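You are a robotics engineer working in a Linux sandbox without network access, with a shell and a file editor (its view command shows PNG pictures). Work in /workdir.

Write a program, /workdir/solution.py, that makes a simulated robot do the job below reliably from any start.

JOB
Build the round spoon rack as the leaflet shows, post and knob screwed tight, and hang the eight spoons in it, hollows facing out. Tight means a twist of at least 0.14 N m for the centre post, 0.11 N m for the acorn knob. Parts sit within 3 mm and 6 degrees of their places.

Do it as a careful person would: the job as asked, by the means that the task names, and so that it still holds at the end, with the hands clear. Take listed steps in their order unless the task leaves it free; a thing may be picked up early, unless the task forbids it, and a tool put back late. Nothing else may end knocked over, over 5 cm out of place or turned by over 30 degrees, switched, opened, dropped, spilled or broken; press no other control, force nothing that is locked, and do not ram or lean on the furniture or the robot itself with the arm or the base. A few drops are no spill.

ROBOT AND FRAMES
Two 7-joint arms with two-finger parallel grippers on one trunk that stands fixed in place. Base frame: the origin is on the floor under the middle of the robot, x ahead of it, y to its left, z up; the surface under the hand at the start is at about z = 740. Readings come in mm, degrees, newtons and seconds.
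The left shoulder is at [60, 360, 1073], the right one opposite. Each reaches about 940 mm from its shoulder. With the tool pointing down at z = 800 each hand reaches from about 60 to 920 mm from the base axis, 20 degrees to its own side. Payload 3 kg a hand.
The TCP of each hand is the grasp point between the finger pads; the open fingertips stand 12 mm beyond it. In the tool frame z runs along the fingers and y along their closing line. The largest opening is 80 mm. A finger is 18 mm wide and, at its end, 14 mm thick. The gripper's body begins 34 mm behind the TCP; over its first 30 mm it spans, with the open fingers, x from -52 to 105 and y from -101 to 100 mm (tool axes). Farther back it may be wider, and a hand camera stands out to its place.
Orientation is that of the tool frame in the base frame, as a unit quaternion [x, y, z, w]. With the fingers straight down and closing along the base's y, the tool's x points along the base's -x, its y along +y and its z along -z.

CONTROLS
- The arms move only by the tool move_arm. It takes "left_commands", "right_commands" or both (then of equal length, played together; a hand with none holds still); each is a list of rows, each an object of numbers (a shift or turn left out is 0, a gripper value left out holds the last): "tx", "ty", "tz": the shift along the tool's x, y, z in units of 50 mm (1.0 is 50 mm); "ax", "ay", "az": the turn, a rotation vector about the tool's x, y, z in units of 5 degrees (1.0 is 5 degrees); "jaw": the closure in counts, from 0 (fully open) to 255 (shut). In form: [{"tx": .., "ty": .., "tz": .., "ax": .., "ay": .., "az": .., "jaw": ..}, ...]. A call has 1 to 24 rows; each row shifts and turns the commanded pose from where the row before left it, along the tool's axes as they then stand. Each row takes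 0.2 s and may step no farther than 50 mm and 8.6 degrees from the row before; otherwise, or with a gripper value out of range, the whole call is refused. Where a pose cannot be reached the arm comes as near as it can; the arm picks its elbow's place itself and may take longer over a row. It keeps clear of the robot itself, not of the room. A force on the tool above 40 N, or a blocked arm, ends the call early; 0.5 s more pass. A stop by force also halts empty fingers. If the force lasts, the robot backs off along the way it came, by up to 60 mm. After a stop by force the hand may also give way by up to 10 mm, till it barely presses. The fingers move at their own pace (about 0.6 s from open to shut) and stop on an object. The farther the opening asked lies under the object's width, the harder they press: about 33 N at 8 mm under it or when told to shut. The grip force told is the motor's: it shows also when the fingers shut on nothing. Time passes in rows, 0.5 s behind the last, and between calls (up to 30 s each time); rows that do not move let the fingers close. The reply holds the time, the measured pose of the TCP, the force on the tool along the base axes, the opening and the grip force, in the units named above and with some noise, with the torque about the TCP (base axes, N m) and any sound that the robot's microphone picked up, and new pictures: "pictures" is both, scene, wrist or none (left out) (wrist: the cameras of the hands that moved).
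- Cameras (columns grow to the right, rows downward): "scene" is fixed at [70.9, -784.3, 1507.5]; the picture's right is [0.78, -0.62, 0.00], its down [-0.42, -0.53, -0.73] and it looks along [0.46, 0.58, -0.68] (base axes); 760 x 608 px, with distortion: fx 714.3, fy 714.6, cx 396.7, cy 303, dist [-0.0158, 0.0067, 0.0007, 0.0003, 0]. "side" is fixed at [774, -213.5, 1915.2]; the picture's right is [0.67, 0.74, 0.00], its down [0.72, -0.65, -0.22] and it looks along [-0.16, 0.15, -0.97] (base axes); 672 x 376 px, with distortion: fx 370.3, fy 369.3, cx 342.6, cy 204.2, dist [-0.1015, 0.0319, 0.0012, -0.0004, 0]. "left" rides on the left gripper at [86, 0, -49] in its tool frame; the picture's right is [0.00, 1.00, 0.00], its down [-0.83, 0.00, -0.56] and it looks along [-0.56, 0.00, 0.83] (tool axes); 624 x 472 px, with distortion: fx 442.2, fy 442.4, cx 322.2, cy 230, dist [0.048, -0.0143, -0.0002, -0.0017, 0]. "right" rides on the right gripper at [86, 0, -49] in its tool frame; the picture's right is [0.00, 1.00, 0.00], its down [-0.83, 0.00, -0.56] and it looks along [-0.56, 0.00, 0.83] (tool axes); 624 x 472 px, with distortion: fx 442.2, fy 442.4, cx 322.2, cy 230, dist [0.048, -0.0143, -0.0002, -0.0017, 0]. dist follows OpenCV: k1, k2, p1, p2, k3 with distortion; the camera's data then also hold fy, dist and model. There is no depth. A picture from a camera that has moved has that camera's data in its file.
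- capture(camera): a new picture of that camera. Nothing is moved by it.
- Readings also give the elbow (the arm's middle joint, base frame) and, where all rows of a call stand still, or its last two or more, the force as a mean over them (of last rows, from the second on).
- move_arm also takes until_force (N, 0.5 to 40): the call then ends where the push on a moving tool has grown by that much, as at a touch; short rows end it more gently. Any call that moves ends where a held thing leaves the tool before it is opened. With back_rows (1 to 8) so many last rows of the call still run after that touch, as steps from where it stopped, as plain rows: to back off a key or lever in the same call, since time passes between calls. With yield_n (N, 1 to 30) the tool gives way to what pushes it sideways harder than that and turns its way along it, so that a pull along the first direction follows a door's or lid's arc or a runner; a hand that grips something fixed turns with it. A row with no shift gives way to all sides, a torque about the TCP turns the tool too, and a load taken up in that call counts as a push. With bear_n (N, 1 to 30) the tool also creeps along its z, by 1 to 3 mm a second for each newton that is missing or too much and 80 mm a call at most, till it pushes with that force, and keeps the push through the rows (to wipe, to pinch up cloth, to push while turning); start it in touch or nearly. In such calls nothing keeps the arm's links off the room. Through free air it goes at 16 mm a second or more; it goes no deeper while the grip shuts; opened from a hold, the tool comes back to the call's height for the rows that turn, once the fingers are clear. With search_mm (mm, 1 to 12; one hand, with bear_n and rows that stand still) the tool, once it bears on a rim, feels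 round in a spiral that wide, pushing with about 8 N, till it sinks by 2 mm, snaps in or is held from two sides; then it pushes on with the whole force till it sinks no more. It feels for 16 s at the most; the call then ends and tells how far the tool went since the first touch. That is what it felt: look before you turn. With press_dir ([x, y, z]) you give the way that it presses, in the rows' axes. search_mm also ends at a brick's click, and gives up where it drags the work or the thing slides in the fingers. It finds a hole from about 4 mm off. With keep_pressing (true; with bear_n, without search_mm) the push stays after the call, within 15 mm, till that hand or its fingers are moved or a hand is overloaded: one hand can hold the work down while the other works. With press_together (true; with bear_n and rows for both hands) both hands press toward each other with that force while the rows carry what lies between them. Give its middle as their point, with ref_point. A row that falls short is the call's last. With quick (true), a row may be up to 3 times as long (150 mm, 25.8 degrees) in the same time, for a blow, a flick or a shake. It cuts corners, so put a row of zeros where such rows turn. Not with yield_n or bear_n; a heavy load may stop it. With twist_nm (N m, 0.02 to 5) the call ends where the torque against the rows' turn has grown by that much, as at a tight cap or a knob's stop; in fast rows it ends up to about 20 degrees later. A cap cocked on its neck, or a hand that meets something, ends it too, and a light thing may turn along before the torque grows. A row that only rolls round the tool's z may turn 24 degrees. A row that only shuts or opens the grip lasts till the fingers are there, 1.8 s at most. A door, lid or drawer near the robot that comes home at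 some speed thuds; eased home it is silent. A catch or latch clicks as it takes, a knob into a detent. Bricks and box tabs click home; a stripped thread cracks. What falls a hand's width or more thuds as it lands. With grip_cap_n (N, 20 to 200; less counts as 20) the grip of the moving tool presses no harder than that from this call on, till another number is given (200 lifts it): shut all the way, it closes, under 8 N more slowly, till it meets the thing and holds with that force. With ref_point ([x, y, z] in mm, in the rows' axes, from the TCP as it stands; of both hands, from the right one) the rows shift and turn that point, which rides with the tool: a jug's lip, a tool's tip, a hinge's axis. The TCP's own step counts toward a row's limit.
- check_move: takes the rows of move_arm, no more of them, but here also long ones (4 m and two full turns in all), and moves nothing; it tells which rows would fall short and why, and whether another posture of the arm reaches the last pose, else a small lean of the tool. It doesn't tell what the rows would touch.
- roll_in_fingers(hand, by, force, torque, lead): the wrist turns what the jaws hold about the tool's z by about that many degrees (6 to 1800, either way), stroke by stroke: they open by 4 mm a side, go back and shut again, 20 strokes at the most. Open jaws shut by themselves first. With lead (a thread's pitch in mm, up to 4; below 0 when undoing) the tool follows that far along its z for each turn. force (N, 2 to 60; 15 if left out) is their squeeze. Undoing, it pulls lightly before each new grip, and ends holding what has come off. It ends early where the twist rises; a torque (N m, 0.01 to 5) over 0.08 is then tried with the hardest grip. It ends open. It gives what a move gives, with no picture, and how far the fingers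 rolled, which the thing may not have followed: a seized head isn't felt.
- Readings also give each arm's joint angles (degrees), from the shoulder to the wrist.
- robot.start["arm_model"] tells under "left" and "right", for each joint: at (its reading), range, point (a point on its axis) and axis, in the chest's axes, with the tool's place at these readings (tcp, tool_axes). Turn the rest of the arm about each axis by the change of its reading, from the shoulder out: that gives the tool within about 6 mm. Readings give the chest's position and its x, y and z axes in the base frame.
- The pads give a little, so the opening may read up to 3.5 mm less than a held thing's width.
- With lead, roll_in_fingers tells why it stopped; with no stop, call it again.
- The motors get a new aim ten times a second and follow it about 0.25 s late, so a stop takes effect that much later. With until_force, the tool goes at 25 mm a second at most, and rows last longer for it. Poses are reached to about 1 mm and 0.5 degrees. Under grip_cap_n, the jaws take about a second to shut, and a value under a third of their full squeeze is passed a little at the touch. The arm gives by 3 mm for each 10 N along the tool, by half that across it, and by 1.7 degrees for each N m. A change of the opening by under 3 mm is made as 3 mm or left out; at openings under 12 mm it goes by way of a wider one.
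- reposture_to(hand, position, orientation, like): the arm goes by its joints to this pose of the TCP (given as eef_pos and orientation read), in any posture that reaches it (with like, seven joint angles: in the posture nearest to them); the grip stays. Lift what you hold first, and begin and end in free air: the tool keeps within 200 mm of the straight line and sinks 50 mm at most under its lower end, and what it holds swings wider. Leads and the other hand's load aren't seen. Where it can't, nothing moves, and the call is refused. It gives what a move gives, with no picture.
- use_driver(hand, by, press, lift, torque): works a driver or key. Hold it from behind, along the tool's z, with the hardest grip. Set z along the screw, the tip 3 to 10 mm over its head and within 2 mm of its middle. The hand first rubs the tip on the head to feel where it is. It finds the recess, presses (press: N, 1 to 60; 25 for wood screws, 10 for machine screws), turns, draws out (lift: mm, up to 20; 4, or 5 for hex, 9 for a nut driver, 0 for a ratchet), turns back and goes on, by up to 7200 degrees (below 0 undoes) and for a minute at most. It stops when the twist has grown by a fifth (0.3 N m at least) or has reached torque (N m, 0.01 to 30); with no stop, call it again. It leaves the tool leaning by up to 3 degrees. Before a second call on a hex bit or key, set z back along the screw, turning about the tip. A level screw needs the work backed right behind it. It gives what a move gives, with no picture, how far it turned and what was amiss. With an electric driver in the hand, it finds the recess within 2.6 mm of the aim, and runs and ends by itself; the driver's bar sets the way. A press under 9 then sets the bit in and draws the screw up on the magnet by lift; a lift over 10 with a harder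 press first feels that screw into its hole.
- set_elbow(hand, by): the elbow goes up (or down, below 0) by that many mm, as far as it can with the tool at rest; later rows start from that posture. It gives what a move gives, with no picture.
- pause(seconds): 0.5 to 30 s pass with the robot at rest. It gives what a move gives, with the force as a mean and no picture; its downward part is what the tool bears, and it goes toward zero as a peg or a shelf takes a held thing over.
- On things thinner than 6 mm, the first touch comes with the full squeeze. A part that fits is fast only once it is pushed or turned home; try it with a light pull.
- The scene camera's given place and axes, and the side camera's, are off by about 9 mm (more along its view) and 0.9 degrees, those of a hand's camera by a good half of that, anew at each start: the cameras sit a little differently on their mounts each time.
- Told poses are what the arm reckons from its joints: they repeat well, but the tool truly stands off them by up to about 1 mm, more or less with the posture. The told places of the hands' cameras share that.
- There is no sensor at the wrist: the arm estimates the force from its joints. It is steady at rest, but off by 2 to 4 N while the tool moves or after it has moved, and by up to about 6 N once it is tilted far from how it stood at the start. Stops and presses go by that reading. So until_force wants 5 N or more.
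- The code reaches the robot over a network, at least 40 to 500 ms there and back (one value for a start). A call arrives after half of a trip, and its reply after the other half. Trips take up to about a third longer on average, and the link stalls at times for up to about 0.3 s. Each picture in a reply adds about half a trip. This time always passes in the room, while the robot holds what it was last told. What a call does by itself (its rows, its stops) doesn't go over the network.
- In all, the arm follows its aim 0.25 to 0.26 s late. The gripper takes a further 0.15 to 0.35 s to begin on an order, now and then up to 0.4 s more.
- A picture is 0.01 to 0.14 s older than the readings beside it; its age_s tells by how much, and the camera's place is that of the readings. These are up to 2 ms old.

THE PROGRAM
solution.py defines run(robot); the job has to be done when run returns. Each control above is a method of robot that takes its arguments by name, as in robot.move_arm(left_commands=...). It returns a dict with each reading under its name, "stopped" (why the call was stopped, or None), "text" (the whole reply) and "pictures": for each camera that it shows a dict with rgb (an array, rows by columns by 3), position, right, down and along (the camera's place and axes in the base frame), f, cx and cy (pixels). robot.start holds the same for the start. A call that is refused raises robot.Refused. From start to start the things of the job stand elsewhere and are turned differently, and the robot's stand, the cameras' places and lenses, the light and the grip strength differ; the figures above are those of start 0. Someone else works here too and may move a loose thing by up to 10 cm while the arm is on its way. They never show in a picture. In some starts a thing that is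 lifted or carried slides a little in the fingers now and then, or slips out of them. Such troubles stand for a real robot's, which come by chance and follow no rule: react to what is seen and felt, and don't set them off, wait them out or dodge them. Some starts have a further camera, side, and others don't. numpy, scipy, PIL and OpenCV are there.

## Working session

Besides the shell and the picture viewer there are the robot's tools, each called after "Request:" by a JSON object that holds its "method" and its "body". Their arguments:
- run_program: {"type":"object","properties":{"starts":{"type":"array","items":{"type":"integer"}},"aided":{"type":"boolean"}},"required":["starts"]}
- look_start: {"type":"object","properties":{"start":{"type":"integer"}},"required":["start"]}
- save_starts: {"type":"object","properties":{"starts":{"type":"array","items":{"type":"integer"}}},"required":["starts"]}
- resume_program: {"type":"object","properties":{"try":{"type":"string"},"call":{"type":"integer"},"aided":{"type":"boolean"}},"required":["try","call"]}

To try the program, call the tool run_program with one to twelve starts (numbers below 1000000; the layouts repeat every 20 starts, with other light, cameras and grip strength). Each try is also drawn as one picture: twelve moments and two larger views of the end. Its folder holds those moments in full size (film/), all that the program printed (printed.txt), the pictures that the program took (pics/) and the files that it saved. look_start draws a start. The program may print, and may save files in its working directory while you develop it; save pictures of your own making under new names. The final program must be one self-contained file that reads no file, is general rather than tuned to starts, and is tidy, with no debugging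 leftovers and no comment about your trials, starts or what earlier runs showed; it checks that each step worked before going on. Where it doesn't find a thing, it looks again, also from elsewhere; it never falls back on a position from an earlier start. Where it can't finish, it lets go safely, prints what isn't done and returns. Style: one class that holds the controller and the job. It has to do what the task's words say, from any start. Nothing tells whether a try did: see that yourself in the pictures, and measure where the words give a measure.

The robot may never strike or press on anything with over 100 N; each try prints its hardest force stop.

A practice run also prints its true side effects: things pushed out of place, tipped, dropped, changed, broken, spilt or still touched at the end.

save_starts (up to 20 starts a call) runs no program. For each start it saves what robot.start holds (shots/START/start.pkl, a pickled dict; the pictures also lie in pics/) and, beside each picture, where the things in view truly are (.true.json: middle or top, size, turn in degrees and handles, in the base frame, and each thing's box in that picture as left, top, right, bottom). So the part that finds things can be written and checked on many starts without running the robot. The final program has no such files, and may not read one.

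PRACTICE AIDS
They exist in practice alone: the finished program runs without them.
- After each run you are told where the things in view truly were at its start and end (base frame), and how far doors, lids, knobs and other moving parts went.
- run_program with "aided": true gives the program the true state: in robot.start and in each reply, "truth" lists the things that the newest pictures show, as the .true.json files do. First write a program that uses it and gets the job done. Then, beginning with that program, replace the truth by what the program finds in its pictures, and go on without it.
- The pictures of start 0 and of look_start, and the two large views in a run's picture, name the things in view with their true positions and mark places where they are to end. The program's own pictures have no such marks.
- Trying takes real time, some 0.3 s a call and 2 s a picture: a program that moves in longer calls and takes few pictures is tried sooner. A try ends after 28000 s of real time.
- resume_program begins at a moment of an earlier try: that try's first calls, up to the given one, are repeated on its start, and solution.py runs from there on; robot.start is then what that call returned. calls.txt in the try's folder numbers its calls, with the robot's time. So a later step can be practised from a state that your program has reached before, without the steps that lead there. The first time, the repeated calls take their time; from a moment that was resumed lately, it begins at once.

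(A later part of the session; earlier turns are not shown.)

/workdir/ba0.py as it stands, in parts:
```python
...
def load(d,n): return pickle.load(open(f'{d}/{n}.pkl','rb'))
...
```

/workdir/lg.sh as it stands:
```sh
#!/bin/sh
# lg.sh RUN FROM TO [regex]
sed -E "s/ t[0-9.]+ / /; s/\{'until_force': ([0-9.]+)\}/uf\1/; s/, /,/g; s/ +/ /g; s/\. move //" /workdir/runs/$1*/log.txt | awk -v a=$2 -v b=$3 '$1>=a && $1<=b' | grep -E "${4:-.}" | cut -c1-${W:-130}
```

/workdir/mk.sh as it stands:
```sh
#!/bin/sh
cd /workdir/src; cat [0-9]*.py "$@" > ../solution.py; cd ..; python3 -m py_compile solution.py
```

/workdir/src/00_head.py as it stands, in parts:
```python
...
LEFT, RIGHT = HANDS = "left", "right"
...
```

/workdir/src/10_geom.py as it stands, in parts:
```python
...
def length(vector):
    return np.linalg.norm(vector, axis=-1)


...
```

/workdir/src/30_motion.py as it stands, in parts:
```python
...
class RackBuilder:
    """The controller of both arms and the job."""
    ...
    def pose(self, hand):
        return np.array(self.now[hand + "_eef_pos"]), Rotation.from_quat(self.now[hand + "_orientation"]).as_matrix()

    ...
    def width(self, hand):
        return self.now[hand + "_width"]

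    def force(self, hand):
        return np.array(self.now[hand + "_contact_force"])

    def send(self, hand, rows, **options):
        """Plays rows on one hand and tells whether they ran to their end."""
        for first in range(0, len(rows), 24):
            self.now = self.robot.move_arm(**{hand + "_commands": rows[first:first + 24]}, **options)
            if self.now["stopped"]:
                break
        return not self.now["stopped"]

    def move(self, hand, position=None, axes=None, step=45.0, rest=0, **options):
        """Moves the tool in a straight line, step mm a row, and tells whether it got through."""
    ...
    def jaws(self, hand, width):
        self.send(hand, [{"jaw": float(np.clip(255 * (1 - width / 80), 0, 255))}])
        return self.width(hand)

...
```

```bash
cd /workdir && grep -n "STOP" runs/038_start54/log.txt | grep -v "grown\|touch" | cut -c1-260 | head; grep -n "! " runs/038_start54/log.txt | cut -c1-200
```

```text
85:  72         . move r [427.4, 47.7, 770.5] F[-0.9, -1.1, 1.1] Tz0.17 w24.5 q[38, 32, 9, 125, -12, 24, 57] t158.4 {'until_force': 6} STOP stopped in row 6 (right hand): the force on the tool changed by as much as was asked; the commanded pose now l 
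167: 123         . move r [584.9, -431.7, 784.0] F[-0.6, -1.2, 0.5] Tz-0.05 w25.9 q[-3, 28, -4, 130, 5, 22, -12] t248.5 {'until_force': 6} STOP stopped in row 6 (right hand): the force on the tool changed by as much as was asked; the commanded pose now l 
219: 160        . move r [666.1, -301.4, 770.9] F[0.0, -0.7, -2.0] Tz0.14 w33.1 q[5, 38, 0, 114, -1, 27, 20] t308.4  STOP stopped in row 1 (right hand): the force on the tool passed its limit at 174 N (the readings are from after th 
236: 169      . move r [631.9, -95.1, 923.7] F[-0.7, -0.3, -2.1] Tz0.09 w33.1 q[18, 24, 7, 110, -5, 46, 28] t326.3 {'until_force': 8} STOP stopped in row 4 (right hand): the force on the tool changed by as much as was asked; the commanded pose now l 
237: 170      . move r [632.2, -95.1, 923.7] F[0.1, -0.6, -2.0] Tz0.08 w33.1 q[18, 24, 7, 110, -5, 46, 28] t327.4 {'until_force': 8} STOP stopped in row 2 (right hand): the force on the tool changed by as much as was asked; the commanded pose now l 
251: 177      . move r [629.4, -93.9, 926.7] F[0.6, 0.1, -1.0] Tz0.06 w33.1 q[22, 19, 4, 120, -15, 29, 37] t341.4 {'until_force': 8} STOP stopped in row 5 (right hand): the force on the tool changed by as much as was asked; the commanded pose now l 
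252: 178      . move r [628.9, -94.3, 926.2] F[-0.8, -0.5, -1.5] Tz0.07 w33.1 q[22, 19, 4, 120, -15, 29, 37] t342.6 {'until_force': 8} STOP stopped in row 3 (right hand): the force on the tool changed by as much as was asked; the commanded pose now l 
266: 185      . move r [631.5, -93.7, 926.4] F[-0.6, 0.2, -0.3] Tz0.14 w33.1 q[22, 20, 4, 119, -15, 29, 36] t356.9 {'until_force': 8} STOP stopped in row 6 (right hand): the force on the tool changed by as much as was asked; the commanded pose now l 
267: 186      . move r [631.3, -93.9, 926.1] F[0.1, 0.6, -1.4] Tz0.06 w33.1 q[22, 20, 4, 119, -15, 29, 36] t358.1 {'until_force': 8} STOP stopped in row 3 (right hand): the force on the tool changed by as much as was asked; the commanded pose now l 
281: 193      . move r [629.8, -93.1, 925.5] F[-0.3, 0.2, -1.3] Tz0.06 w33.1 q[21, 20, 4, 120, -14, 28, 36] t372.7 {'until_force': 8} STOP stopped in row 6 (right hand): the force on the tool changed by as much as was asked; the commanded pose now l 
98:  78        ! grasp OutOfReach the left hand finds no way to [ 415. -120.  756.]
362: 236   ! mount_wheel Trouble the wheel does not go onto the stud
```

```bash
cd /workdir && W=230 ./lg.sh 038_start54 148 170; W=230 ./lg.sh 038_start54 234 262
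```

```text
 148 . repo r [659.9,-114.5,1010.9] F[1.0,-0.6,-0.8] Tz0.03 w45.9 q[13,37,3,73,22,94,42] 
 150 . repo r [622.8,-94.8,954.3] F[0.3,0.5,0.0] Tz0.08 w45.9 q[23,20,2,109,-1,51,26] 
 151 > fetch wheel
 151 > pick wheel
 151 > grasp right wheel ([656.3,-294.9,740.0],<x9.5 z[0.0,0.0,57.3]>) ((0.36,<x-148.0 z[0.0,0.0,-57.3]>),(0.86,<x-103.0 z[0.0,0.0,-57.3]>),(1.36,<x-58.0 z[0.0,0.0,-57.3]>),(1.86,<x-13.0 z[0.0,0.0,-57.3]>),(1.64,<x32.0 z[0.0,0.0,-
 152 r [622.9,-94.8,954.4] F[0.3,0.5,-0.1] Tz0.09 w53.8 q[23,20,2,109,-1,51,26] 
 153 . repo r [633.4,-142.7,958.5] F[-0.4,0.7,-0.6] Tz0.06 w53.8 q[20,18,0,112,0,50,24] 
 154 . repo r [656.4,-295.2,806.3] F[0.8,0.6,0.5] Tz0.15 w53.8 q[5,32,1,116,-1,32,20] 
 156 r [657.2,-297.1,776.5] F[0.0,0.2,-0.1] Tz-0.09 w53.8 q[5,36,1,115,-1,29,20] 
 156 > home_in right [0.0,0.0,0.0] [657.7,-297.1,766.0] <x167.0 z[0.0,0.0,-57.3]> (14,6)
 157 r [657.5,-297.1,779.5] F[-0.1,0.0,-0.3] Tz0.0 w53.8 q[5,36,1,115,-1,29,20] uf14 
 158 r [657.5,-297.2,771.9] F[0.4,-0.1,0.6] Tz0.1 w53.8 q[5,37,1,114,-1,29,20] uf14 
 158 < home_in = [658.0,-297.0,766.0]
 159 r [657.4,-297.1,765.7] F[0.3,0.2,0.3] Tz-0.01 w53.8 q[5,38,1,114,-1,28,20] uf10 
 159 > close_on right wheel ([657.7,-297.1,740.0],<x9.5 z[0.0,0.0,57.3]>) 26 36 1.50
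 160 r [666.1,-301.4,770.9] F[0.0,-0.7,-2.0] Tz0.14 w33.1 q[5,38,0,114,-1,27,20] STOP stopped in row 1 (right hand): the force on the tool passed its limit at 174 N (the readings are from after th 
 161 r [665.3,-302.1,802.8] F[-0.5,-0.4,-2.1] Tz-0.03 w33.1 q[5,33,0,115,-1,30,20] 
 162 r [663.4,-301.8,836.4] F[-0.2,-0.4,-2.0] Tz0.1 w33.1 q[5,29,0,116,-1,34,20] 
 162 < pick = True
 162 > come_over ((0,([622.1,-94.7,865.0],<x0.0 z[0.0,0.0,57.3]>),0)) ([0.0,0.0,69.0])
 163 . repo r [677.5,-203.8,988.4] F[-0.9,-0.6,-2.7] Tz-0.07 w33.1 q[11,19,4,106,-2,54,22] 
 164 . repo r [631.8,-94.5,964.7] F[-0.2,-0.7,-1.6] Tz0.07 w33.1 q[18,20,8,108,-4,51,28] 
 164 < come_over = 0
 165 > see_load right view165
 165 < see_load = {pose=([614.1,-95.5,925.1],<x21.9 z[12.3,0.3,56.0]>) marks=3 outline=0.00 worth=0.23}
 165 > insert ([622.1,-94.7,865.0],<x0.0 z[0.0,0.0,57.3]>) 0 34.00 8 [0.0,0.0,0.0]
 165 > home_in right [10.0,-0.0,30.7] [622.1,-94.7,899.0] <x-179.8 z[1.5,0.1,-57.3]> (11,7,3)
 166 r [631.5,-95.0,940.5] F[-0.2,-0.6,-1.6] Tz0.16 w33.1 q[18,22,8,109,-5,48,28] uf14 
 167 r [631.2,-94.1,936.3] F[0.0,-0.1,-2.1] Tz-0.03 w33.1 q[18,22,8,110,-5,47,28] uf14 
 168 r [631.8,-94.9,933.0] F[-0.3,-0.3,-2.2] Tz0.02 w33.1 q[18,23,8,110,-5,47,28] uf14 
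 168 < home_in = [631.1,-94.9,929.9]
 168 > lower right [631.1,-94.9,895.9] 8
 169 r [631.9,-95.1,923.7] F[-0.7,-0.3,-2.1] Tz0.09 w33.1 q[18,24,7,110,-5,46,28] uf8 STOP stopped in row 4 (right hand): the force on the tool changed by as much as was asked; the commanded pose now l 
 170 r [632.2,-95.1,923.7] F[0.1,-0.6,-2.0] Tz0.08 w33.1 q[18,24,7,110,-5,46,28] uf8 STOP stopped in row 2 (right hand): the force on the tool changed by as much as was asked; the commanded pose now l 
 234 r [628.9,-95.5,925.6] F[-0.3,-0.7,-1.8] Tz0.17 w33.1 q[21,19,4,120,-14,28,36] uf8 STOP stopped in row 3 (right hand): the force on the tool changed by as much as was asked; the commanded pose now l 
 235 r [629.0,-95.5,925.7] F[-0.4,-0.7,-1.9] Tz0.17 w33.1 q[21,19,4,120,-14,28,36] 
 235 < lower = 19.51
 235 < insert = 19.51
 236 r [629.5,-95.4,959.4] F[-0.6,-0.6,-3.5] Tz0.17 w33.1 q[21,16,5,119,-12,32,34] 
 236 ! mount_wheel Trouble the wheel does not go onto the stud
 236 > back_off
 237 r [629.1,-95.3,1029.7] F[0.0,0.3,-2.5] Tz0.0 w33.1 q[20,10,6,116,-10,41,32] 
 237 < attempt = False
 237 wall 780 cpu 113 {'reposture_to': 139,'capture': 32,'move_arm': 311}
 237 > attempt mount_wheel
 237 > mount_wheel
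 237 > make_room
 237 > upend knob
 237 > upend post
 237 > set_down right
 237 > put_down right [657.7,-297.1,740.0] ((1.50,740.00,<x-113.0 z[0.0,-0.0,57.3]>),(1.00,740.00,<x-68.0 z[0.0,-0.0,57.3]>),(0.50,740.00,<x-23.0 z[0.0,0.0,57.3]>),(0.00,740.00,<x22.0 z[0.0,0.0,57.3]>),(0.50,740.00,<x67.0 z[-0.0,0
 238 . repo r [736.2,-491.7,851.3] F[0.0,1.6,-1.9] Tz0.14 w33.1 q[-11,36,0,106,8,24,-19] 
 239 r [736.3,-491.5,803.6] F[0.8,0.1,-2.3] Tz0.07 w33.1 q[-11,41,0,105,9,20,-19] 
 239 > lower right [736.1,-491.4,781.6] 6
 240 r [736.9,-491.3,780.4] F[1.1,-0.3,2.1] Tz0.19 w33.1 q[-11,44,1,103,9,19,-19] uf6 
 241 r [736.0,-491.2,780.1] F[0.9,0.1,-0.9] Tz0.17 w33.1 q[-12,44,1,103,9,19,-20] 
 241 < lower = -1.45
 241 > let_go right 22.00 spare=20
 242 r [736.0,-491.5,780.3] F[0.0,0.6,0.0] Tz0.06 w53.3 q[-11,44,0,104,9,18,-19] 
 243 r [735.9,-491.5,801.9] F[0.5,-1.8,-0.1] Tz-0.05 w53.3 q[-11,42,0,105,8,20,-19] 
 243 > search foot right
 244 . repo r [660.6,-115.8,1011.0] F[1.4,-1.5,-0.6] Tz-0.03 w53.3 q[12,37,4,73,21,94,42] 
 246 . repo r [622.8,-94.3,955.4] F[0.5,-0.1,0.3] Tz-0.07 w53.3 q[20,20,6,110,-3,50,27] 
 247 > fetch wheel
 247 > pick wheel
 247 > grasp right wheel ([728.0,-492.0,740.0],<x22.0 z[0.0,0.0,57.3]>) ((0.49,<x-135.5 z[0.0,0.0,-57.3]>),(0.99,<x-90.5 z[0.0,0.0,-57.3]>),(1.49,<x-45.5 z[0.0,0.0,-57.3]>),(1.99,<x-0.5 z[0.0,0.0,-57.3]>),(1.51,<x44.5 z[0.0,0.0,-5
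 248 r [622.9,-94.4,955.3] F[0.7,0.0,0.3] Tz-0.07 w53.3 q[20,20,6,110,-3,50,27] 
 249 . repo r [728.1,-491.3,806.9] F[1.0,0.5,-0.7] Tz0.08 w53.3 q[-12,43,0,95,0,42,-11] 
 251 r [742.6,-491.3,777.4] F[-0.1,0.4,-0.9] Tz-0.07 w53.3 q[-11,49,0,90,0,41,-10] 
 251 > home_in right [0.0,0.0,0.0] [742.3,-491.4,766.0] <x179.8 z[0.0,0.0,-57.3]> (14,6)
 252 r [742.3,-491.3,780.6] F[0.4,0.0,-0.7] Tz-0.2 w53.3 q[-11,48,0,90,0,42,-10] uf14 
 253 r [742.2,-491.3,771.9] F[0.4,-0.7,0.8] Tz0.15 w53.3 q[-11,50,0,90,0,41,-10] uf14 
 253 < home_in = [742.4,-491.5,766.0]
 254 r [742.4,-491.4,766.3] F[0.4,1.3,1.2] Tz0.14 w53.3 q[-11,50,0,90,0,40,-10] uf10 
 254 > close_on right wheel ([742.3,-491.4,740.0],<x22.3 z[0.0,0.0,57.3]>) 26 36 1.50
 255 r [742.3,-491.4,766.3] F[0.3,1.0,1.3] Tz0.22 w33.1 q[-11,50,0,90,0,40,-10] 
 256 r [742.1,-492.1,795.9] F[1.2,0.2,-3.0] Tz-0.15 w33.1 q[-11,47,0,91,0,43,-11] 
 257 r [742.1,-491.6,830.6] F[0.4,-0.4,-2.2] Tz0.01 w33.1 q[-11,43,0,92,0,46,-10] 
 257 < pick = True
 257 > come_over ((0,([622.3,-94.9,865.0],<x0.0 z[0.0,0.0,57.3]>),0)) ([0.0,0.0,69.0])
 258 . repo r [673.5,-177.7,979.0] F[0.4,-1.1,-1.6] Tz-0.06 w33.1 q[11,21,6,104,-2,55,18] 
 259 . repo r [622.0,-95.0,960.7] F[0.5,0.9,-1.4] Tz-0.06 w33.1 q[20,20,6,109,-2,52,26] 
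 259 < come_over = 0
 260 > see_load right view260
 260 < see_load = {pose=([621.7,-94.6,933.2],<x22.7 z[0.5,-0.2,57.3]>) marks=9 outline=0.00 worth=0.90}
 260 > insert ([622.3,-94.9,865.0],<x0.0 z[0.0,0.0,57.3]>) 0 34.00 8 [0.0,0.0,0.0]
 260 > home_in right [0.2,0.5,27.5] [622.3,-94.9,899.0] <x179.8 z[0.3,-0.3,-57.3]> (11,7,3)
 261 r [621.9,-95.3,937.4] F[-0.7,-0.8,-2.2] Tz0.26 w33.1 q[20,21,5,110,-3,48,27] uf14 
 262 r [623.2,-95.5,933.6] F[-0.4,0.0,-2.0] Tz0.05 w33.1 q[20,22,5,110,-3,48,27] uf14 
```

```bash
cd /workdir && grep -E "^ *16[0]|^ *159" runs/038_start54/log.txt | cut -c1-400; sed -n 158,163p runs/038_start54/calls.txt | cut -c1-300; grep -E "< see_load" runs/038_start54/log.txt | cut -c1-150 | head -40; python3 - <<'E'
exec(open('tools.py').read()); exec(open('off.py').read())
ims=[]
for n in (155,165,250,260):
    cam,p,m,t=pickle.load(open(f'runs/038_start54/p{n}.pkl','rb')); im=cv2.imdecode(p['rgb'],1); ims.append(np.uint8(255*(im/255)**.7))
from PIL import Image
Image.fromarray(np.vstack([np.hstack(ims[:2]),np.hstack(ims[2:])])).save('v/a.png')
E
```

```text
 159       . move r [657.4, -297.1, 765.7] F[0.3, 0.2, 0.3] Tz-0.01 w53.8 q[5, 38, 1, 114, -1, 28, 20] t307.0 {'until_force': 10}  
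 159       > close_on right wheel ([657.7, -297.1, 740.0],<x9.5 z[0.0, 0.0, 57.3]>) 26 36 1.50
 160        . move r [666.1, -301.4, 770.9] F[0.0, -0.7, -2.0] Tz0.14 w33.1 q[5, 38, 0, 114, -1, 27, 20] t308.4  STOP stopped in row 1 (right hand): the force on the tool passed its limit at 174 N (the readings are from after th 
158 305.7 s move_arm
159 307.0 s move_arm
160 308.4 s move_arm
161 309.7 s move_arm
162 311.0 s move_arm
163 312.6 s reposture_to
 165    < see_load = {pose=([614.1, -95.5, 925.1],<x21.9 z[12.3, 0.3, 56.0]>) marks=3 outline=0.00 worth=0.23}
 173    < see_load = {pose=([613.2, -95.5, 911.0],<x21.9 z[12.9, 0.2, 55.8]>) marks=4 outline=0.00 worth=0.33}
 181    < see_load = {pose=([620.5, -94.5, 919.1],<x22.0 z[0.6, 0.0, 57.3]>) marks=3 outline=0.00 worth=0.26}
 189    < see_load = {pose=([622.1, -94.8, 921.1],<x22.2 z[1.4, -0.1, 57.3]>) marks=3 outline=0.00 worth=0.23}
 197    < see_load = {pose=([620.2, -92.8, 920.7],<x22.2 z[1.3, -0.5, 57.3]>) marks=3 outline=0.00 worth=0.24}
 205    < see_load = {pose=([619.7, -96.6, 921.1],<x22.2 z[1.2, -0.1, 57.3]>) marks=3 outline=0.00 worth=0.26}
 213    < see_load = {pose=([619.9, -93.1, 920.4],<x21.7 z[1.5, -0.5, 57.3]>) marks=3 outline=0.00 worth=0.23}
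 221    < see_load = {pose=([621.7, -94.6, 921.5],<x22.1 z[1.4, -0.1, 57.3]>) marks=3 outline=0.00 worth=0.26}
 229    < see_load = {pose=([621.4, -96.0, 921.1],<x22.2 z[2.0, -0.2, 57.3]>) marks=3 outline=0.00 worth=0.26}
 260    < see_load = {pose=([621.7, -94.6, 933.2],<x22.7 z[0.5, -0.2, 57.3]>) marks=9 outline=0.00 worth=0.90}
 379     < see_load = {pose=([647.4, -132.2, 895.3],<x97.2 z[-0.5, 0.5, 57.3]>) marks=0 outline=0.94 worth=0.94}
 403     < see_load = {pose=([669.5, -102.4, 894.6],<x141.9 z[-0.6, 0.2, 57.3]>) marks=0 outline=0.94 worth=0.94}
 412     < see_load = {pose=([668.7, -103.9, 894.5],<x142.2 z[0.3, -0.1, 57.3]>) marks=0 outline=0.96 worth=0.96}
 436     < see_load = {pose=([665.9, -65.5, 894.5],<x170.0 z[-0.5, 0.0, 57.3]>) marks=0 outline=0.93 worth=0.93}
 460     < see_load = {pose=([635.4, -41.8, 894.6],<x-175.0 z[-0.6, 0.5, 57.3]>) marks=0 outline=0.94 worth=0.94}
 484     < see_load = {pose=([597.9, -44.5, 894.8],<x-70.4 z[-0.3, -0.9, 57.3]>) marks=0 outline=0.92 worth=0.92}
 509     < see_load = {pose=([573.2, -76.5, 894.6],<x6.4 z[0.3, 0.6, 57.3]>) marks=0 outline=0.88 worth=0.88}
 533     < see_load = {pose=([577.9, -116.2, 894.3],<x52.5 z[0.1, 0.4, 57.3]>) marks=0 outline=0.91 worth=0.91}
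 558     < see_load = {pose=([608.0, -138.7, 894.9],<x52.8 z[-0.0, 0.4, 57.3]>) marks=0 outline=0.90 worth=0.90}
 681     < see_load = {pose=([620.2, -90.4, 981.3],<x10.4 z[0.1, -0.7, 57.3]>) marks=5 outline=0.00 worth=0.50}
 828      < see_load = {pose=([585.9, 97.9, 846.0],<x49.5 z[0.1, -0.5, 57.3]>) marks=2 outline=0.94 worth=1.12}
 844     < see_load = {pose=([665.7, -157.0, 893.6],<x-56.2 z[1.0, -0.2, 57.3]>) marks=4 outline=0.90 worth=1.30}
 869      < see_load = {pose=([586.0, 197.5, 846.0],<x49.8 z[0.1, -0.4, 57.3]>) marks=2 outline=0.95 worth=1.15}
 884     < see_load = {pose=([605.1, -169.5, 895.2],<x-101.6 z[0.4, -0.8, 57.3]>) marks=4 outline=0.85 worth=1.25}
 909      < see_load = {pose=([585.7, 98.0, 846.4],<x49.8 z[-0.2, -0.7, 57.3]>) marks=2 outline=0.92 worth=1.08}
 924     < see_load = {pose=([553.3, -134.3, 893.8],<x-146.5 z[-0.6, -0.8, 57.3]>) marks=4 outline=0.88 worth=1.28}
 949      < see_load = {pose=([586.4, 198.3, 845.4],<x49.8 z[0.1, -0.2, 57.3]>) marks=2 outline=0.94 worth=1.14}
 963     < see_load = {pose=([540.8, -71.3, 894.2],<x167.4 z[-0.5, -0.4, 57.3]>) marks=4 outline=0.85 worth=1.25}
1020      < see_load = {pose=([586.6, 97.9, 845.2],<x49.8 z[0.2, -0.1, 57.3]>) marks=2 outline=0.89 worth=1.09}
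1035     < see_load = {pose=([628.7, -170.2, 896.1],<x-85.5 z[0.4, -0.3, 57.3]>) marks=4 outline=0.88 worth=1.28}
1060      < see_load = {pose=([585.9, 197.6, 846.0],<x49.6 z[-0.1, -0.4, 57.3]>) marks=2 outline=0.95 worth=1.15}
1075     < see_load = {pose=([685.2, -141.5, 893.3],<x-40.2 z[0.6, -0.2, 57.3]>) marks=4 outline=0.91 worth=1.31}
1100      < see_load = {pose=([587.1, 197.7, 845.8],<x50.0 z[-0.2, -0.4, 57.3]>) marks=2 outline=0.95 worth=1.13}
1115     < see_load = {pose=([569.1, -150.0, 894.5],<x-131.3 z[-0.6, -1.0, 57.3]>) marks=4 outline=0.87 worth=1.27}
1141      < see_load = {pose=([583.4, 193.4, 844.6],<x49.8 z[0.2, 0.2, 57.3]>) marks=2 outline=0.96 worth=1.16}
1156     < see_load = {pose=([540.7, -93.5, 895.2],<x-177.5 z[0.0, -0.2, 57.3]>) marks=4 outline=0.85 worth=1.25}
```

View /workdir/v/a.png

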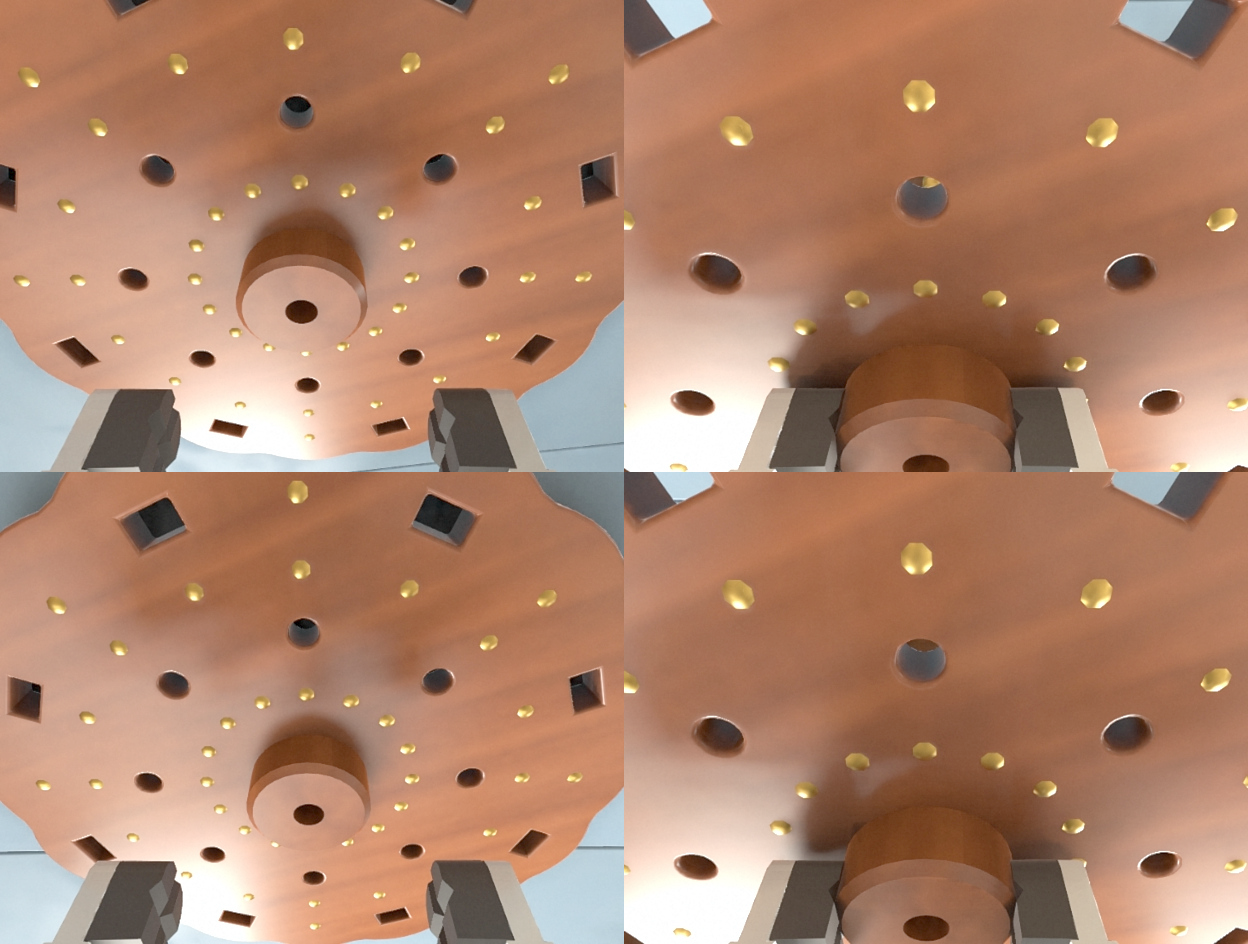

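```bash
cd /workdir && cat > src/x5.py <<'E'
def run(robot):
    def show(r): print(r['right_eef_pos'], r['right_contact_force'], r['right_wrist_torque'], r['right_width'], r['right_grip_force'], r['stopped'], [l for l in r['text'].split('\n') if 'sound' in l])
    show({**robot.start, 'stopped': None, 'text': ''})
    r = robot.move_arm(right_commands=[{'jaw': 255}], pictures='wrist'); show(r); print(r['text'][:1500])
    print([t for t in r.get('truth', []) if 'wheel' in str(t)[:80]])
E
./mk.sh x5.py
```

```text
(no output)
```

Request:
{"method": "resume_program", "body": {"try": "038_start54", "call": 159, "aided": true}}

```text
start 54: the program ran to its end; ended at 309 s after 1 calls; force stops 1, the hardest at 174 N; side effects: rack wheel is still touched; picture: runs/039_start54/film.png
truly, at the start (base frame, mm): spoon rack foot middle [622.0, -95.0, 819.0], turned -7.0 degrees; large spoon wheel middle [657.0, -296.0, 753.0], turned -80.0 degrees; small crown wheel middle [516.0, -606.0, 751.0], turned -50.0 degrees; boxwood spindle middle [433.0, -231.0, 784.0], turned -90.0 degrees; boxwood spindle middle [434.0, -273.0, 784.0], turned -90.0 degrees; boxwood spindle middle [434.0, -315.0, 784.0], turned -90.0 degrees; boxwood spindle middle [434.0, -357.0, 784.0], turned -90.0 degrees; boxwood spindle middle [477.0, -231.0, 784.0], turned -90.0 degrees; boxwood spindle middle [478.0, -273.0, 784.0], turned -90.0 degrees; boxwood spindle middle [478.0, -315.0, 784.0], turned -90.0 degrees; boxwood spindle middle [478.0, -357.0, 784.0], turned -90.0 degrees; boxwood spoon middle [501.0, 289.0, 756.0], turned -94.0 degrees; boxwood spoon middle [497.0, 231.0, 756.0], turned -94.0 degrees; boxwood spoon middle [493.0, 173.0, 756.0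], turned -94.0 degrees; boxwood spoon middle [490.0, 115.0, 756.0], turned -94.0 degrees; boxwood spoon middle [691.0, 239.0, 756.0], turned -91.0 degrees
truly, at the end (base frame, mm): spoon rack foot middle [622.0, -95.0, 819.0], turned -7.0 degrees; large spoon wheel middle [667.0, -301.0, 760.0], turned -81.0 degrees; small crown wheel middle [516.0, -606.0, 751.0], turned -50.0 degrees; boxwood spindle middle [433.0, -231.0, 784.0], turned -90.0 degrees; boxwood spindle middle [434.0, -273.0, 784.0], turned -90.0 degrees; boxwood spindle middle [434.0, -315.0, 784.0], turned -90.0 degrees; boxwood spindle middle [434.0, -357.0, 784.0], turned -90.0 degrees; boxwood spindle middle [477.0, -231.0, 784.0], turned -90.0 degrees; boxwood spindle middle [478.0, -273.0, 784.0], turned -90.0 degrees; boxwood spindle middle [478.0, -315.0, 784.0], turned -90.0 degrees; boxwood spindle middle [478.0, -357.0, 784.0], turned -90.0 degrees; boxwood spoon middle [501.0, 289.0, 756.0], turned -94.0 degrees; boxwood spoon middle [497.0, 231.0, 756.0], turned -94.0 degrees; boxwood spoon middle [493.0, 173.0, 756.0], turned -94.0 degrees; boxwood spoon middle [490.0, 115.0, 756.0], turned -94.0 degrees; boxwood spoon middle [691.0, 239.0, 756.0], turned -91.0 degrees
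[657.5, -297.1, 765.7] [0.3, 0.2, 0.3] [-0.09, -0.16, -0.01] 53.8 0.0 None []
[665.8, -301.4, 770.9] [0.0, -0.7, -2.0] [-0.01, -0.22, 0.14] 33.1 26.0 stopped in row 1 (right hand): the force on the tool passed its limit at 174 N (the readings are from after the stop); the commanded pose is now the measured one []
time: 308.4
left_eef_pos: [330.3, 560.0, 1150.1]
left_orientation: [0.001, 1.0, 0.002, 0.0]
left_contact_force: [0.2, 0.6, 0.2]
left_mean force: [-1.47, -0.08, -0.7]
left_wrist_torque: [-0.01, -0.07, 0.04]
left_width: 30.2
left_grip_force: 0.0
left_joint angles: [-21.2, -42.0, -12.0, 144.2, -8.3, 77.2, -28.4]
left_elbow: [-86.9, 321.0, 1361.9]
right_eef_pos: [665.8, -301.4, 770.9]
right_orientation: [0.116, 0.993, -0.001, 0.013]
right_contact_force: [0.0, -0.7, -2.0]
right_mean force: [1.33, -0.36, 0.75]
right_wrist_torque: [-0.01, -0.22, 0.14]
right_width: 33.1
right_grip_force: 26.0
right_joint angles: [5.3, 37.7, 0.2, 113.6, -1.3, 27.4, 19.9]
right_elbow: [317.0, -336.1, 1273.0]
right joints allow a turn about the tool's z of: [130.0, -260.0]
chest position: [0.1, -0.1, 1073.0]
chest axes: [[1.0, 0.0, -0.0003], [0.0, 1.0, 0.0], [0.0003, 0.0, 1.0]]
stops so far: 1, the hardest at 174 N
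stopped in row 1 (right hand): the force on the tool passed its limit at 174 N (the readings are from after the stop); the commanded pose is now the measured one
[{'name': 'large spoon wheel', 'centre': [667.0, -301.0, 759.0], 'size': [196.0, 196.0, 26.0], 'yaw': -81.0, 'tilt': 1, 'foot_top_z': [743.0, 775.0]}, {'name': 'small crown wheel', 'centre': [516.0, -606.0, 751.0], 'size': [126.0, 126.0, 22.0], 'yaw': -50.0, 'tilt': 0, 'foot_top_z': [740.0, 762.0]}]
```

```bash
cd /workdir && cat > src/x5.py <<'E'
def run(robot):
    def show(r): print(r['right_eef_pos'], r['right_contact_force'], r['right_wrist_torque'], r['right_width'], r['right_grip_force'], r['stopped'], [l for l in r['text'].split('\n') if 'sound' in l])
    for w in (50, 46.5, 43, 39.5, 36, 32.5, 0):
        r = robot.move_arm(right_commands=[{'jaw': 255*(1-w/80)}]); show(r)
E
./mk.sh x5.py
```

```text
(no output)
```

Request:
{"method": "resume_program", "body": {"try": "038_start54", "call": 159}}

```text
start 54: the program ran to its end; ended at 317 s after 7 calls; force stops 0; side effects: rack wheel is still touched; picture: runs/040_start54/film.png
truly, at the start (base frame, mm): spoon rack foot middle [622.0, -95.0, 819.0], turned -7.0 degrees; large spoon wheel middle [657.0, -296.0, 753.0], turned -80.0 degrees; small crown wheel middle [516.0, -606.0, 751.0], turned -50.0 degrees; boxwood spindle middle [433.0, -231.0, 784.0], turned -90.0 degrees; boxwood spindle middle [434.0, -273.0, 784.0], turned -90.0 degrees; boxwood spindle middle [434.0, -315.0, 784.0], turned -90.0 degrees; boxwood spindle middle [434.0, -357.0, 784.0], turned -90.0 degrees; boxwood spindle middle [477.0, -231.0, 784.0], turned -90.0 degrees; boxwood spindle middle [478.0, -273.0, 784.0], turned -90.0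 degrees; boxwood spindle middle [478.0, -315.0, 784.0], turned -90.0 degrees; boxwood spindle middle [478.0, -357.0, 784.0], turned -90.0 degrees; boxwood spoon middle [501.0, 289.0, 756.0], turned -94.0 degrees; boxwood spoon middle [497.0, 231.0, 756.0], turned -94.0 degrees; boxwood spoon middle [493.0, 173.0, 756.0], turned -94.0 degrees; boxwood spoon middle [490.0, 115.0, 756.0], turned -94.0 degrees; boxwood spoon middle [691.0, 239.0, 756.0], turned -91.0 degrees
truly, at the end (base frame, mm): spoon rack foot middle [622.0, -95.0, 819.0], turned -7.0 degrees; large spoon wheel middle [657.0, -296.0, 753.0], turned -80.0 degrees; small crown wheel middle [516.0, -606.0, 751.0], turned -50.0 degrees; boxwood spindle middle [433.0, -231.0, 784.0], turned -90.0 degrees; boxwood spindle middle [434.0, -273.0, 784.0], turned -90.0 degrees; boxwood spindle middle [434.0, -315.0, 784.0], turned -90.0 degrees; boxwood spindle middle [434.0, -357.0, 784.0], turned -90.0 degrees; boxwood spindle middle [477.0, -231.0, 784.0], turned -90.0 degrees; boxwood spindle middle [478.0, -273.0, 784.0], turned -90.0 degrees; boxwood spindle middle [478.0, -315.0, 784.0], turned -90.0 degrees; boxwood spindle middle [478.0, -357.0, 784.0], turned -90.0 degrees; boxwood spoon middle [501.0, 289.0, 756.0], turned -94.0 degrees; boxwood spoon middle [497.0, 231.0, 756.0], turned -94.0 degrees; boxwood spoon middle [493.0, 173.0, 756.0], turned -94.0 degrees; boxwood spoon middle [490.0, 115.0, 756.0], turned -94.0 degrees; boxwood spoon middle [691.0, 239.0, 756.0], turned -91.0 degrees
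[657.5, -297.0, 765.8] [0.3, 0.2, 0.3] [-0.09, -0.17, -0.02] 49.9 0.0 None []
[657.5, -297.1, 765.8] [0.3, 0.2, 0.3] [-0.1, -0.16, -0.01] 47.0 0.1 None []
[657.5, -297.0, 765.8] [0.3, 0.1, 0.3] [-0.09, -0.17, -0.01] 42.8 0.1 None []
[657.5, -297.1, 765.8] [0.3, 0.2, 0.3] [-0.09, -0.16, -0.02] 40.0 0.0 None []
[657.5, -297.1, 765.8] [0.3, 0.2, 0.3] [-0.09, -0.17, -0.01] 35.8 0.1 None []
[657.4, -297.1, 765.9] [0.2, 0.2, 0.4] [-0.11, -0.15, 0.01] 33.1 17.8 None []
[657.3, -297.1, 765.9] [-0.5, 0.4, 1.1] [-0.24, -0.05, -0.03] 33.1 25.2 None []
```

```bash
cd /workdir && cat > src/x5.py <<'E'
def run(robot):
    b = RackBuilder(robot); rng = np.random.default_rng(1)
    out = []
    for i in range(70):
        p0, a0 = b.aim[RIGHT]
        d = np.r_[rng.uniform(-.4,.4), rng.uniform(-1,1), 0] if i else np.array([0,0,0.])
        z = 765.7 + (rng.uniform(-1,.5) if i else 0)
        b.move(RIGHT, np.r_[(p0 + d*[1,1,0] * (-1)**i)[:2], z], rest=1)
        before = b.pose(RIGHT)[0]
        b.jaws(RIGHT, 0)
        f = b.force(RIGHT)
        out.append(round(float(length(f)),1))
        if b.now['stopped']:
            print(i, before, b.pose(RIGHT)[0], b.now['stopped'][:90])
            b.aim[RIGHT] = b.pose(RIGHT)[0], a0
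            b.move(RIGHT, np.r_[b.pose(RIGHT)[0][:2], z], rest=1)
        b.jaws(RIGHT, 54)
    print(out, b.pose(RIGHT)[0])
E
./mk.sh x5.py
```

```text
(no output)
```

Request:
{"method": "resume_program", "body": {"try": "038_start54", "call": 159}}

```text
start 54: the program ran to its end; ended at 599 s after 212 calls; force stops 2, the hardest at 40 N; side effects: none; picture: runs/041_start54/film.png
truly, at the start (base frame, mm): spoon rack foot middle [622.0, -95.0, 819.0], turned -7.0 degrees; large spoon wheel middle [657.0, -296.0, 753.0], turned -80.0 degrees; small crown wheel middle [516.0, -606.0, 751.0], turned -50.0 degrees; boxwood spindle middle [433.0, -231.0, 784.0], turned -90.0 degrees; boxwood spindle middle [434.0, -273.0, 784.0], turned -90.0 degrees; boxwood spindle middle [434.0, -315.0, 784.0], turned -90.0 degrees; boxwood spindle middle [434.0, -357.0, 784.0], turned -90.0 degrees; boxwood spindle middle [477.0, -231.0, 784.0], turned -90.0 degrees; boxwood spindle middle [478.0, -273.0, 784.0], turned -90.0 degrees; boxwood spindle middle [478.0, -315.0, 784.0], turned -90.0 degrees; boxwood spindle middle [478.0, -357.0, 784.0], turned -90.0 degrees; boxwood spoon middle [501.0, 289.0, 756.0], turned -94.0 degrees; boxwood spoon middle [497.0, 231.0, 756.0], turned -94.0 degrees; boxwood spoon middle [493.0, 173.0, 756.0], turned -94.0 degrees; boxwood spoon middle [490.0, 115.0, 756.0], turned -94.0 degrees; boxwood spoon middle [691.0, 239.0, 756.0], turned -91.0 degrees
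truly, at the end (base frame, mm): spoon rack foot middle [622.0, -95.0, 819.0], turned -7.0 degrees; large spoon wheel middle [651.0, -296.0, 753.0], turned -80.0 degrees; small crown wheel middle [516.0, -606.0, 751.0], turned -50.0 degrees; boxwood spindle middle [433.0, -231.0, 784.0], turned -90.0 degrees; boxwood spindle middle [434.0, -273.0, 784.0], turned -90.0 degrees; boxwood spindle middle [434.0, -315.0, 784.0], turned -90.0 degrees; boxwood spindle middle [434.0, -357.0, 784.0], turned -90.0 degrees; boxwood spindle middle [477.0, -231.0, 784.0], turned -90.0 degrees; boxwood spindle middle [478.0, -273.0, 784.0], turned -90.0 degrees; boxwood spindle middle [478.0, -315.0, 784.0], turned -90.0 degrees; boxwood spindle middle [478.0, -357.0, 784.0], turned -90.0 degrees; boxwood spoon middle [501.0, 289.0, 756.0], turned -94.0 degrees; boxwood spoon middle [497.0, 231.0, 756.0], turned -94.0 degrees; boxwood spoon middle [493.0, 173.0, 756.0], turned -94.0 degrees; boxwood spoon middle [490.0, 115.0, 756.0], turned -94.0 degrees; boxwood spoon middle [691.0, 239.0, 756.0], turned -91.0 degrees
11 [ 657.6 -299.3  765.8] [ 657.1 -299.4  765.8] stopped in row 1 (right hand): the force on the tool passed its limit at 40 N (the reading
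20 [ 659.3 -298.3  765.9] [ 659.1 -298.3  765.8] stopped in row 1 (right hand): the force on the tool passed its limit at 40 N (the reading
[2.7, 1.2, 1.6, 0.8, 0.8, 1.6, 2.2, 6.3, 1.6, 1.7, 2.7, 0.6, 1.1, 1.5, 0.5, 1.6, 0.9, 2.1, 0.8, 0.5, 0.5, 1.3, 0.9, 1.7, 2.0, 1.5, 3.2, 2.3, 1.0, 1.1, 1.8, 1.3, 1.4, 2.2, 1.6, 2.6, 2.2, 3.1, 0.7, 1.2, 0.7, 0.6, 0.7, 1.1, 4.0, 0.8, 1.0, 0.9, 1.3, 1.2, 0.5, 1.2, 2.2, 0.6, 1.0, 0.6, 0.7, 1.6, 0.9, 1.9, 0.2, 0.8, 0.5, 1.0, 0.5, 0.5, 0.7, 0.7, 1.2, 1.2] [ 656.9 -298.1  765.9]
```

```bash
cd /workdir && cat > src/x5.py <<'E'
def run(robot):
    b = RackBuilder(robot); rng = np.random.default_rng(1)
    home, a0 = b.aim[RIGHT]
    def J(w): return {'jaw': float(255*(1-w/80))}
    for name in ('direct', 'two', 'three', 'cap'):
        out = []
        for i in range(50):
            p0 = b.pose(RIGHT)[0]
            d = np.r_[rng.uniform(-.4,.4), rng.uniform(-1,1), 0]
            z = 765.7 + rng.uniform(-1,.5)
            b.aim[RIGHT] = b.aim[RIGHT][0], b.aim[RIGHT][1]
            b.move(RIGHT, np.r_[(p0 + d)[:2], z], a0)
            rows = dict(direct=[J(0)], two=[J(38), J(0)], three=[J(37), J(33), J(0)], cap=[J(0)])[name]
            b.send(RIGHT, rows, until_force=6, **({'grip_cap_n': 60} if name == 'cap' else {}))
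            out.append((b.now['stopped'] or '')[28:75] or round(float(length(b.force(RIGHT))),1))
            if b.now['stopped']:
                b.aim[RIGHT] = b.pose(RIGHT)
                b.move(RIGHT, np.r_[b.pose(RIGHT)[0][:2], z], a0, rest=1)
            g = b.now['right_grip_force'], b.width(RIGHT)
            b.jaws(RIGHT, 54)
        print(name, out, g, b.now['time'])
E
./mk.sh x5.py
```

```text
(no output)
```

Request:
{"method": "resume_program", "body": {"try": "038_start54", "call": 159}}

```text
start 54: the program ran to its end; ended at 1113 s after 600 calls; force stops 0; side effects: none; picture: runs/042_start54/film.png
truly, at the start (base frame, mm): spoon rack foot middle [622.0, -95.0, 819.0], turned -7.0 degrees; large spoon wheel middle [657.0, -296.0, 753.0], turned -80.0 degrees; small crown wheel middle [516.0, -606.0, 751.0], turned -50.0 degrees; boxwood spindle middle [433.0, -231.0, 784.0], turned -90.0 degrees; boxwood spindle middle [434.0, -273.0, 784.0], turned -90.0 degrees; boxwood spindle middle [434.0, -315.0, 784.0], turned -90.0 degrees; boxwood spindle middle [434.0, -357.0, 784.0], turned -90.0 degrees; boxwood spindle middle [477.0, -231.0, 784.0], turned -90.0 degrees; boxwood spindle middle [478.0, -273.0, 784.0], turned -90.0 degrees; boxwood spindle middle [478.0, -315.0, 784.0], turned -90.0 degrees; boxwood spindle middle [478.0, -357.0, 784.0], turned -90.0 degrees; boxwood spoon middle [501.0, 289.0, 756.0], turned -94.0 degrees; boxwood spoon middle [497.0, 231.0, 756.0], turned -94.0 degrees; boxwood spoon middle [493.0, 173.0, 756.0], turned -94.0 degrees; boxwood spoon middle [490.0, 115.0, 756.0], turned -94.0 degrees; boxwood spoon middle [691.0, 239.0, 756.0], turned -91.0 degrees
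truly, at the end (base frame, mm): spoon rack foot middle [622.0, -95.0, 819.0], turned -7.0 degrees; large spoon wheel middle [646.0, -291.0, 753.0], turned -80.0 degrees; small crown wheel middle [516.0, -606.0, 751.0], turned -50.0 degrees; boxwood spindle middle [433.0, -231.0, 784.0], turned -90.0 degrees; boxwood spindle middle [434.0, -273.0, 784.0], turned -90.0 degrees; boxwood spindle middle [434.0, -315.0, 784.0], turned -90.0 degrees; boxwood spindle middle [434.0, -357.0, 784.0], turned -90.0 degrees; boxwood spindle middle [477.0, -231.0, 784.0], turned -90.0 degrees; boxwood spindle middle [478.0, -273.0, 784.0], turned -90.0 degrees; boxwood spindle middle [478.0, -315.0, 784.0], turned -90.0 degrees; boxwood spindle middle [478.0, -357.0, 784.0], turned -90.0 degrees; boxwood spoon middle [501.0, 289.0, 756.0], turned -94.0 degrees; boxwood spoon middle [497.0, 231.0, 756.0], turned -94.0 degrees; boxwood spoon middle [493.0, 173.0, 756.0], turned -94.0 degrees; boxwood spoon middle [490.0, 115.0, 756.0], turned -94.0 degrees; boxwood spoon middle [691.0, 239.0, 756.0], turned -91.0 degrees
direct [0.7, 0.6, 1.0, 1.5, 1.4, 1.7, 1.0, 1.0, 0.5, 0.5, 0.8, 0.6, 0.8, 1.6, 0.9, 0.8, 0.8, 2.4, 1.5, 0.9, 1.2, 1.3, 0.9, 0.6, 0.5, 0.2, 1.2, 0.9, 0.9, 0.8, 1.0, 0.9, 0.9, 1.2, 1.4, 1.3, 1.6, 1.4, 0.9, 0.8, 0.9, 0.7, 1.1, 1.3, 0.9, 1.3, 0.9, 1.0, 1.1, 1.1] (18.8, 0.0) 505.2
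two [1.1, 1.0, 1.0, 0.8, 1.0, 1.1, 1.5, 1.4, 1.4, 1.5, 1.5, 1.2, 1.0, 1.4, 0.7, 0.6, 0.9, 0.9, 0.7, 0.9, 1.5, 1.6, 1.8, 1.7, 0.9, 0.7, 0.6, 1.2, 1.9, 2.0, 1.2, 1.0, 1.7, 0.8, 0.8, 1.5, 1.4, 1.2, 1.1, 0.9, 1.0, 1.3, 1.2, 1.2, 1.2, 1.3, 0.7, 0.3, 0.9, 1.4] (18.8, 0.0) 705.3
three [1.4, 0.5, 0.7, 1.0, 1.1, 0.4, 0.7, 0.6, 0.6, 0.7, 0.3, 1.0, 0.6, 0.7, 0.2, 0.2, 0.8, 1.2, 1.2, 0.9, 0.9, 0.4, 1.2, 2.0, 1.7, 1.0, 1.3, 1.6, 1.8, 2.1, 1.9, 1.2, 1.2, 1.4, 1.0, 0.6, 0.6, 1.1, 0.4, 0.5, 1.0, 1.4, 2.0, 1.2, 1.5, 0.6, 0.6, 0.9, 1.6, 1.9] (20.3, 0.0) 918.0
cap [1.4, 0.8, 0.4, 0.5, 0.7, 1.2, 1.6, 1.7, 1.4, 0.6, 0.5, 0.9, 1.3, 1.6, 1.5, 1.9, 1.3, 0.8, 1.0, 1.6, 0.9, 1.5, 1.2, 1.0, 0.6, 0.6, 0.5, 1.2, 1.3, 0.9, 1.8, 1.0, 1.6, 0.9, 1.5, 1.7, 1.5, 1.1, 0.3, 1.3, 1.1, 1.0, 0.7, 0.9, 0.7, 0.8, 0.4, 0.3, 0.1, 0.5] (19.8, 0.0) 1113.3
```

```bash
cd /workdir && cat > src/x5.py <<'E'
def run(robot):
    b = RackBuilder(robot); rng = np.random.default_rng(1)
    home, a0 = b.aim[RIGHT]
    def J(w): return {'jaw': float(255*(1-w/80))}
    for name in ('direct', 'two', 'three', 'cap'):
        out = []; ws = []
        for i in range(60):
            d = a0 @ np.r_[rng.uniform(-.5,.5), rng.uniform(-1,1), rng.uniform(-.5,1)]
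            b.move(RIGHT, home + d, a0)
            rows = dict(direct=[J(0)], two=[J(38), J(0)], three=[J(37), J(33), J(0)], cap=[J(0)])[name]
            b.send(RIGHT, rows, until_force=6, **({'grip_cap_n': 60} if name == 'cap' else {}))
            if b.now['stopped']: out.append((i, b.now['stopped'][32:80]))
            ws.append(b.width(RIGHT))
            if b.now['stopped']:
                b.aim[RIGHT] = b.pose(RIGHT)
                b.move(RIGHT, home + d, a0, rest=1)
            g = b.now['right_grip_force']
            b.jaws(RIGHT, 54)
        print(name, out, min(ws), max(ws), g, b.now['time'])
E
./mk.sh x5.py
```

```text
(no output)
```

Request:
{"method": "resume_program", "body": {"try": "038_start54", "call": 159}}

```text
start 54: the program ran to its end; ended at 1311 s after 722 calls; force stops 1, the hardest at 45 N; side effects: none; picture: runs/043_start54/film.png
truly, at the start (base frame, mm): spoon rack foot middle [622.0, -95.0, 819.0], turned -7.0 degrees; large spoon wheel middle [657.0, -296.0, 753.0], turned -80.0 degrees; small crown wheel middle [516.0, -606.0, 751.0], turned -50.0 degrees; boxwood spindle middle [433.0, -231.0, 784.0], turned -90.0 degrees; boxwood spindle middle [434.0, -273.0, 784.0], turned -90.0 degrees; boxwood spindle middle [434.0, -315.0, 784.0], turned -90.0 degrees; boxwood spindle middle [434.0, -357.0, 784.0], turned -90.0 degrees; boxwood spindle middle [477.0, -231.0, 784.0], turned -90.0 degrees; boxwood spindle middle [478.0, -273.0, 784.0], turned -90.0 degrees; boxwood spindle middle [478.0, -315.0, 784.0], turned -90.0 degrees; boxwood spindle middle [478.0, -357.0, 784.0], turned -90.0 degrees; boxwood spoon middle [501.0, 289.0, 756.0], turned -94.0 degrees; boxwood spoon middle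 [497.0, 231.0, 756.0], turned -94.0 degrees; boxwood spoon middle [493.0, 173.0, 756.0], turned -94.0 degrees; boxwood spoon middle [490.0, 115.0, 756.0], turned -94.0 degrees; boxwood spoon middle [691.0, 239.0, 756.0], turned -91.0 degrees
truly, at the end (base frame, mm): spoon rack foot middle [622.0, -95.0, 819.0], turned -7.0 degrees; large spoon wheel middle [632.0, -289.0, 753.0], turned -80.0 degrees; small crown wheel middle [516.0, -606.0, 751.0], turned -50.0 degrees; boxwood spindle middle [433.0, -231.0, 784.0], turned -90.0 degrees; boxwood spindle middle [434.0, -273.0, 784.0], turned -90.0 degrees; boxwood spindle middle [434.0, -315.0, 784.0], turned -90.0 degrees; boxwood spindle middle [434.0, -357.0, 784.0], turned -90.0 degrees; boxwood spindle middle [477.0, -231.0, 784.0], turned -90.0 degrees; boxwood spindle middle [478.0, -273.0, 784.0], turned -90.0 degrees; boxwood spindle middle [478.0, -315.0, 784.0], turned -90.0 degrees; boxwood spindle middle [478.0, -357.0, 784.0], turned -90.0 degrees; boxwood spoon middle [501.0, 289.0, 756.0], turned -94.0 degrees; boxwood spoon middle [497.0, 231.0, 756.0], turned -94.0 degrees; boxwood spoon middle [493.0, 173.0, 756.0], turned -94.0 degrees; boxwood spoon middle [490.0, 115.0, 756.0], turned -94.0 degrees; boxwood spoon middle [691.0, 239.0, 756.0], turned -91.0 degrees
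direct [] 33.1 33.1 26.2 540.7
two [(7, 'he force on the tool passed its limit at 45 N (t')] 33.1 33.1 26.0 768.5
three [] 33.1 33.1 26.0 1074.4
cap [(37, 'he force on the tool changed by as much as was a')] 0.0 33.1 18.5 1310.6
```

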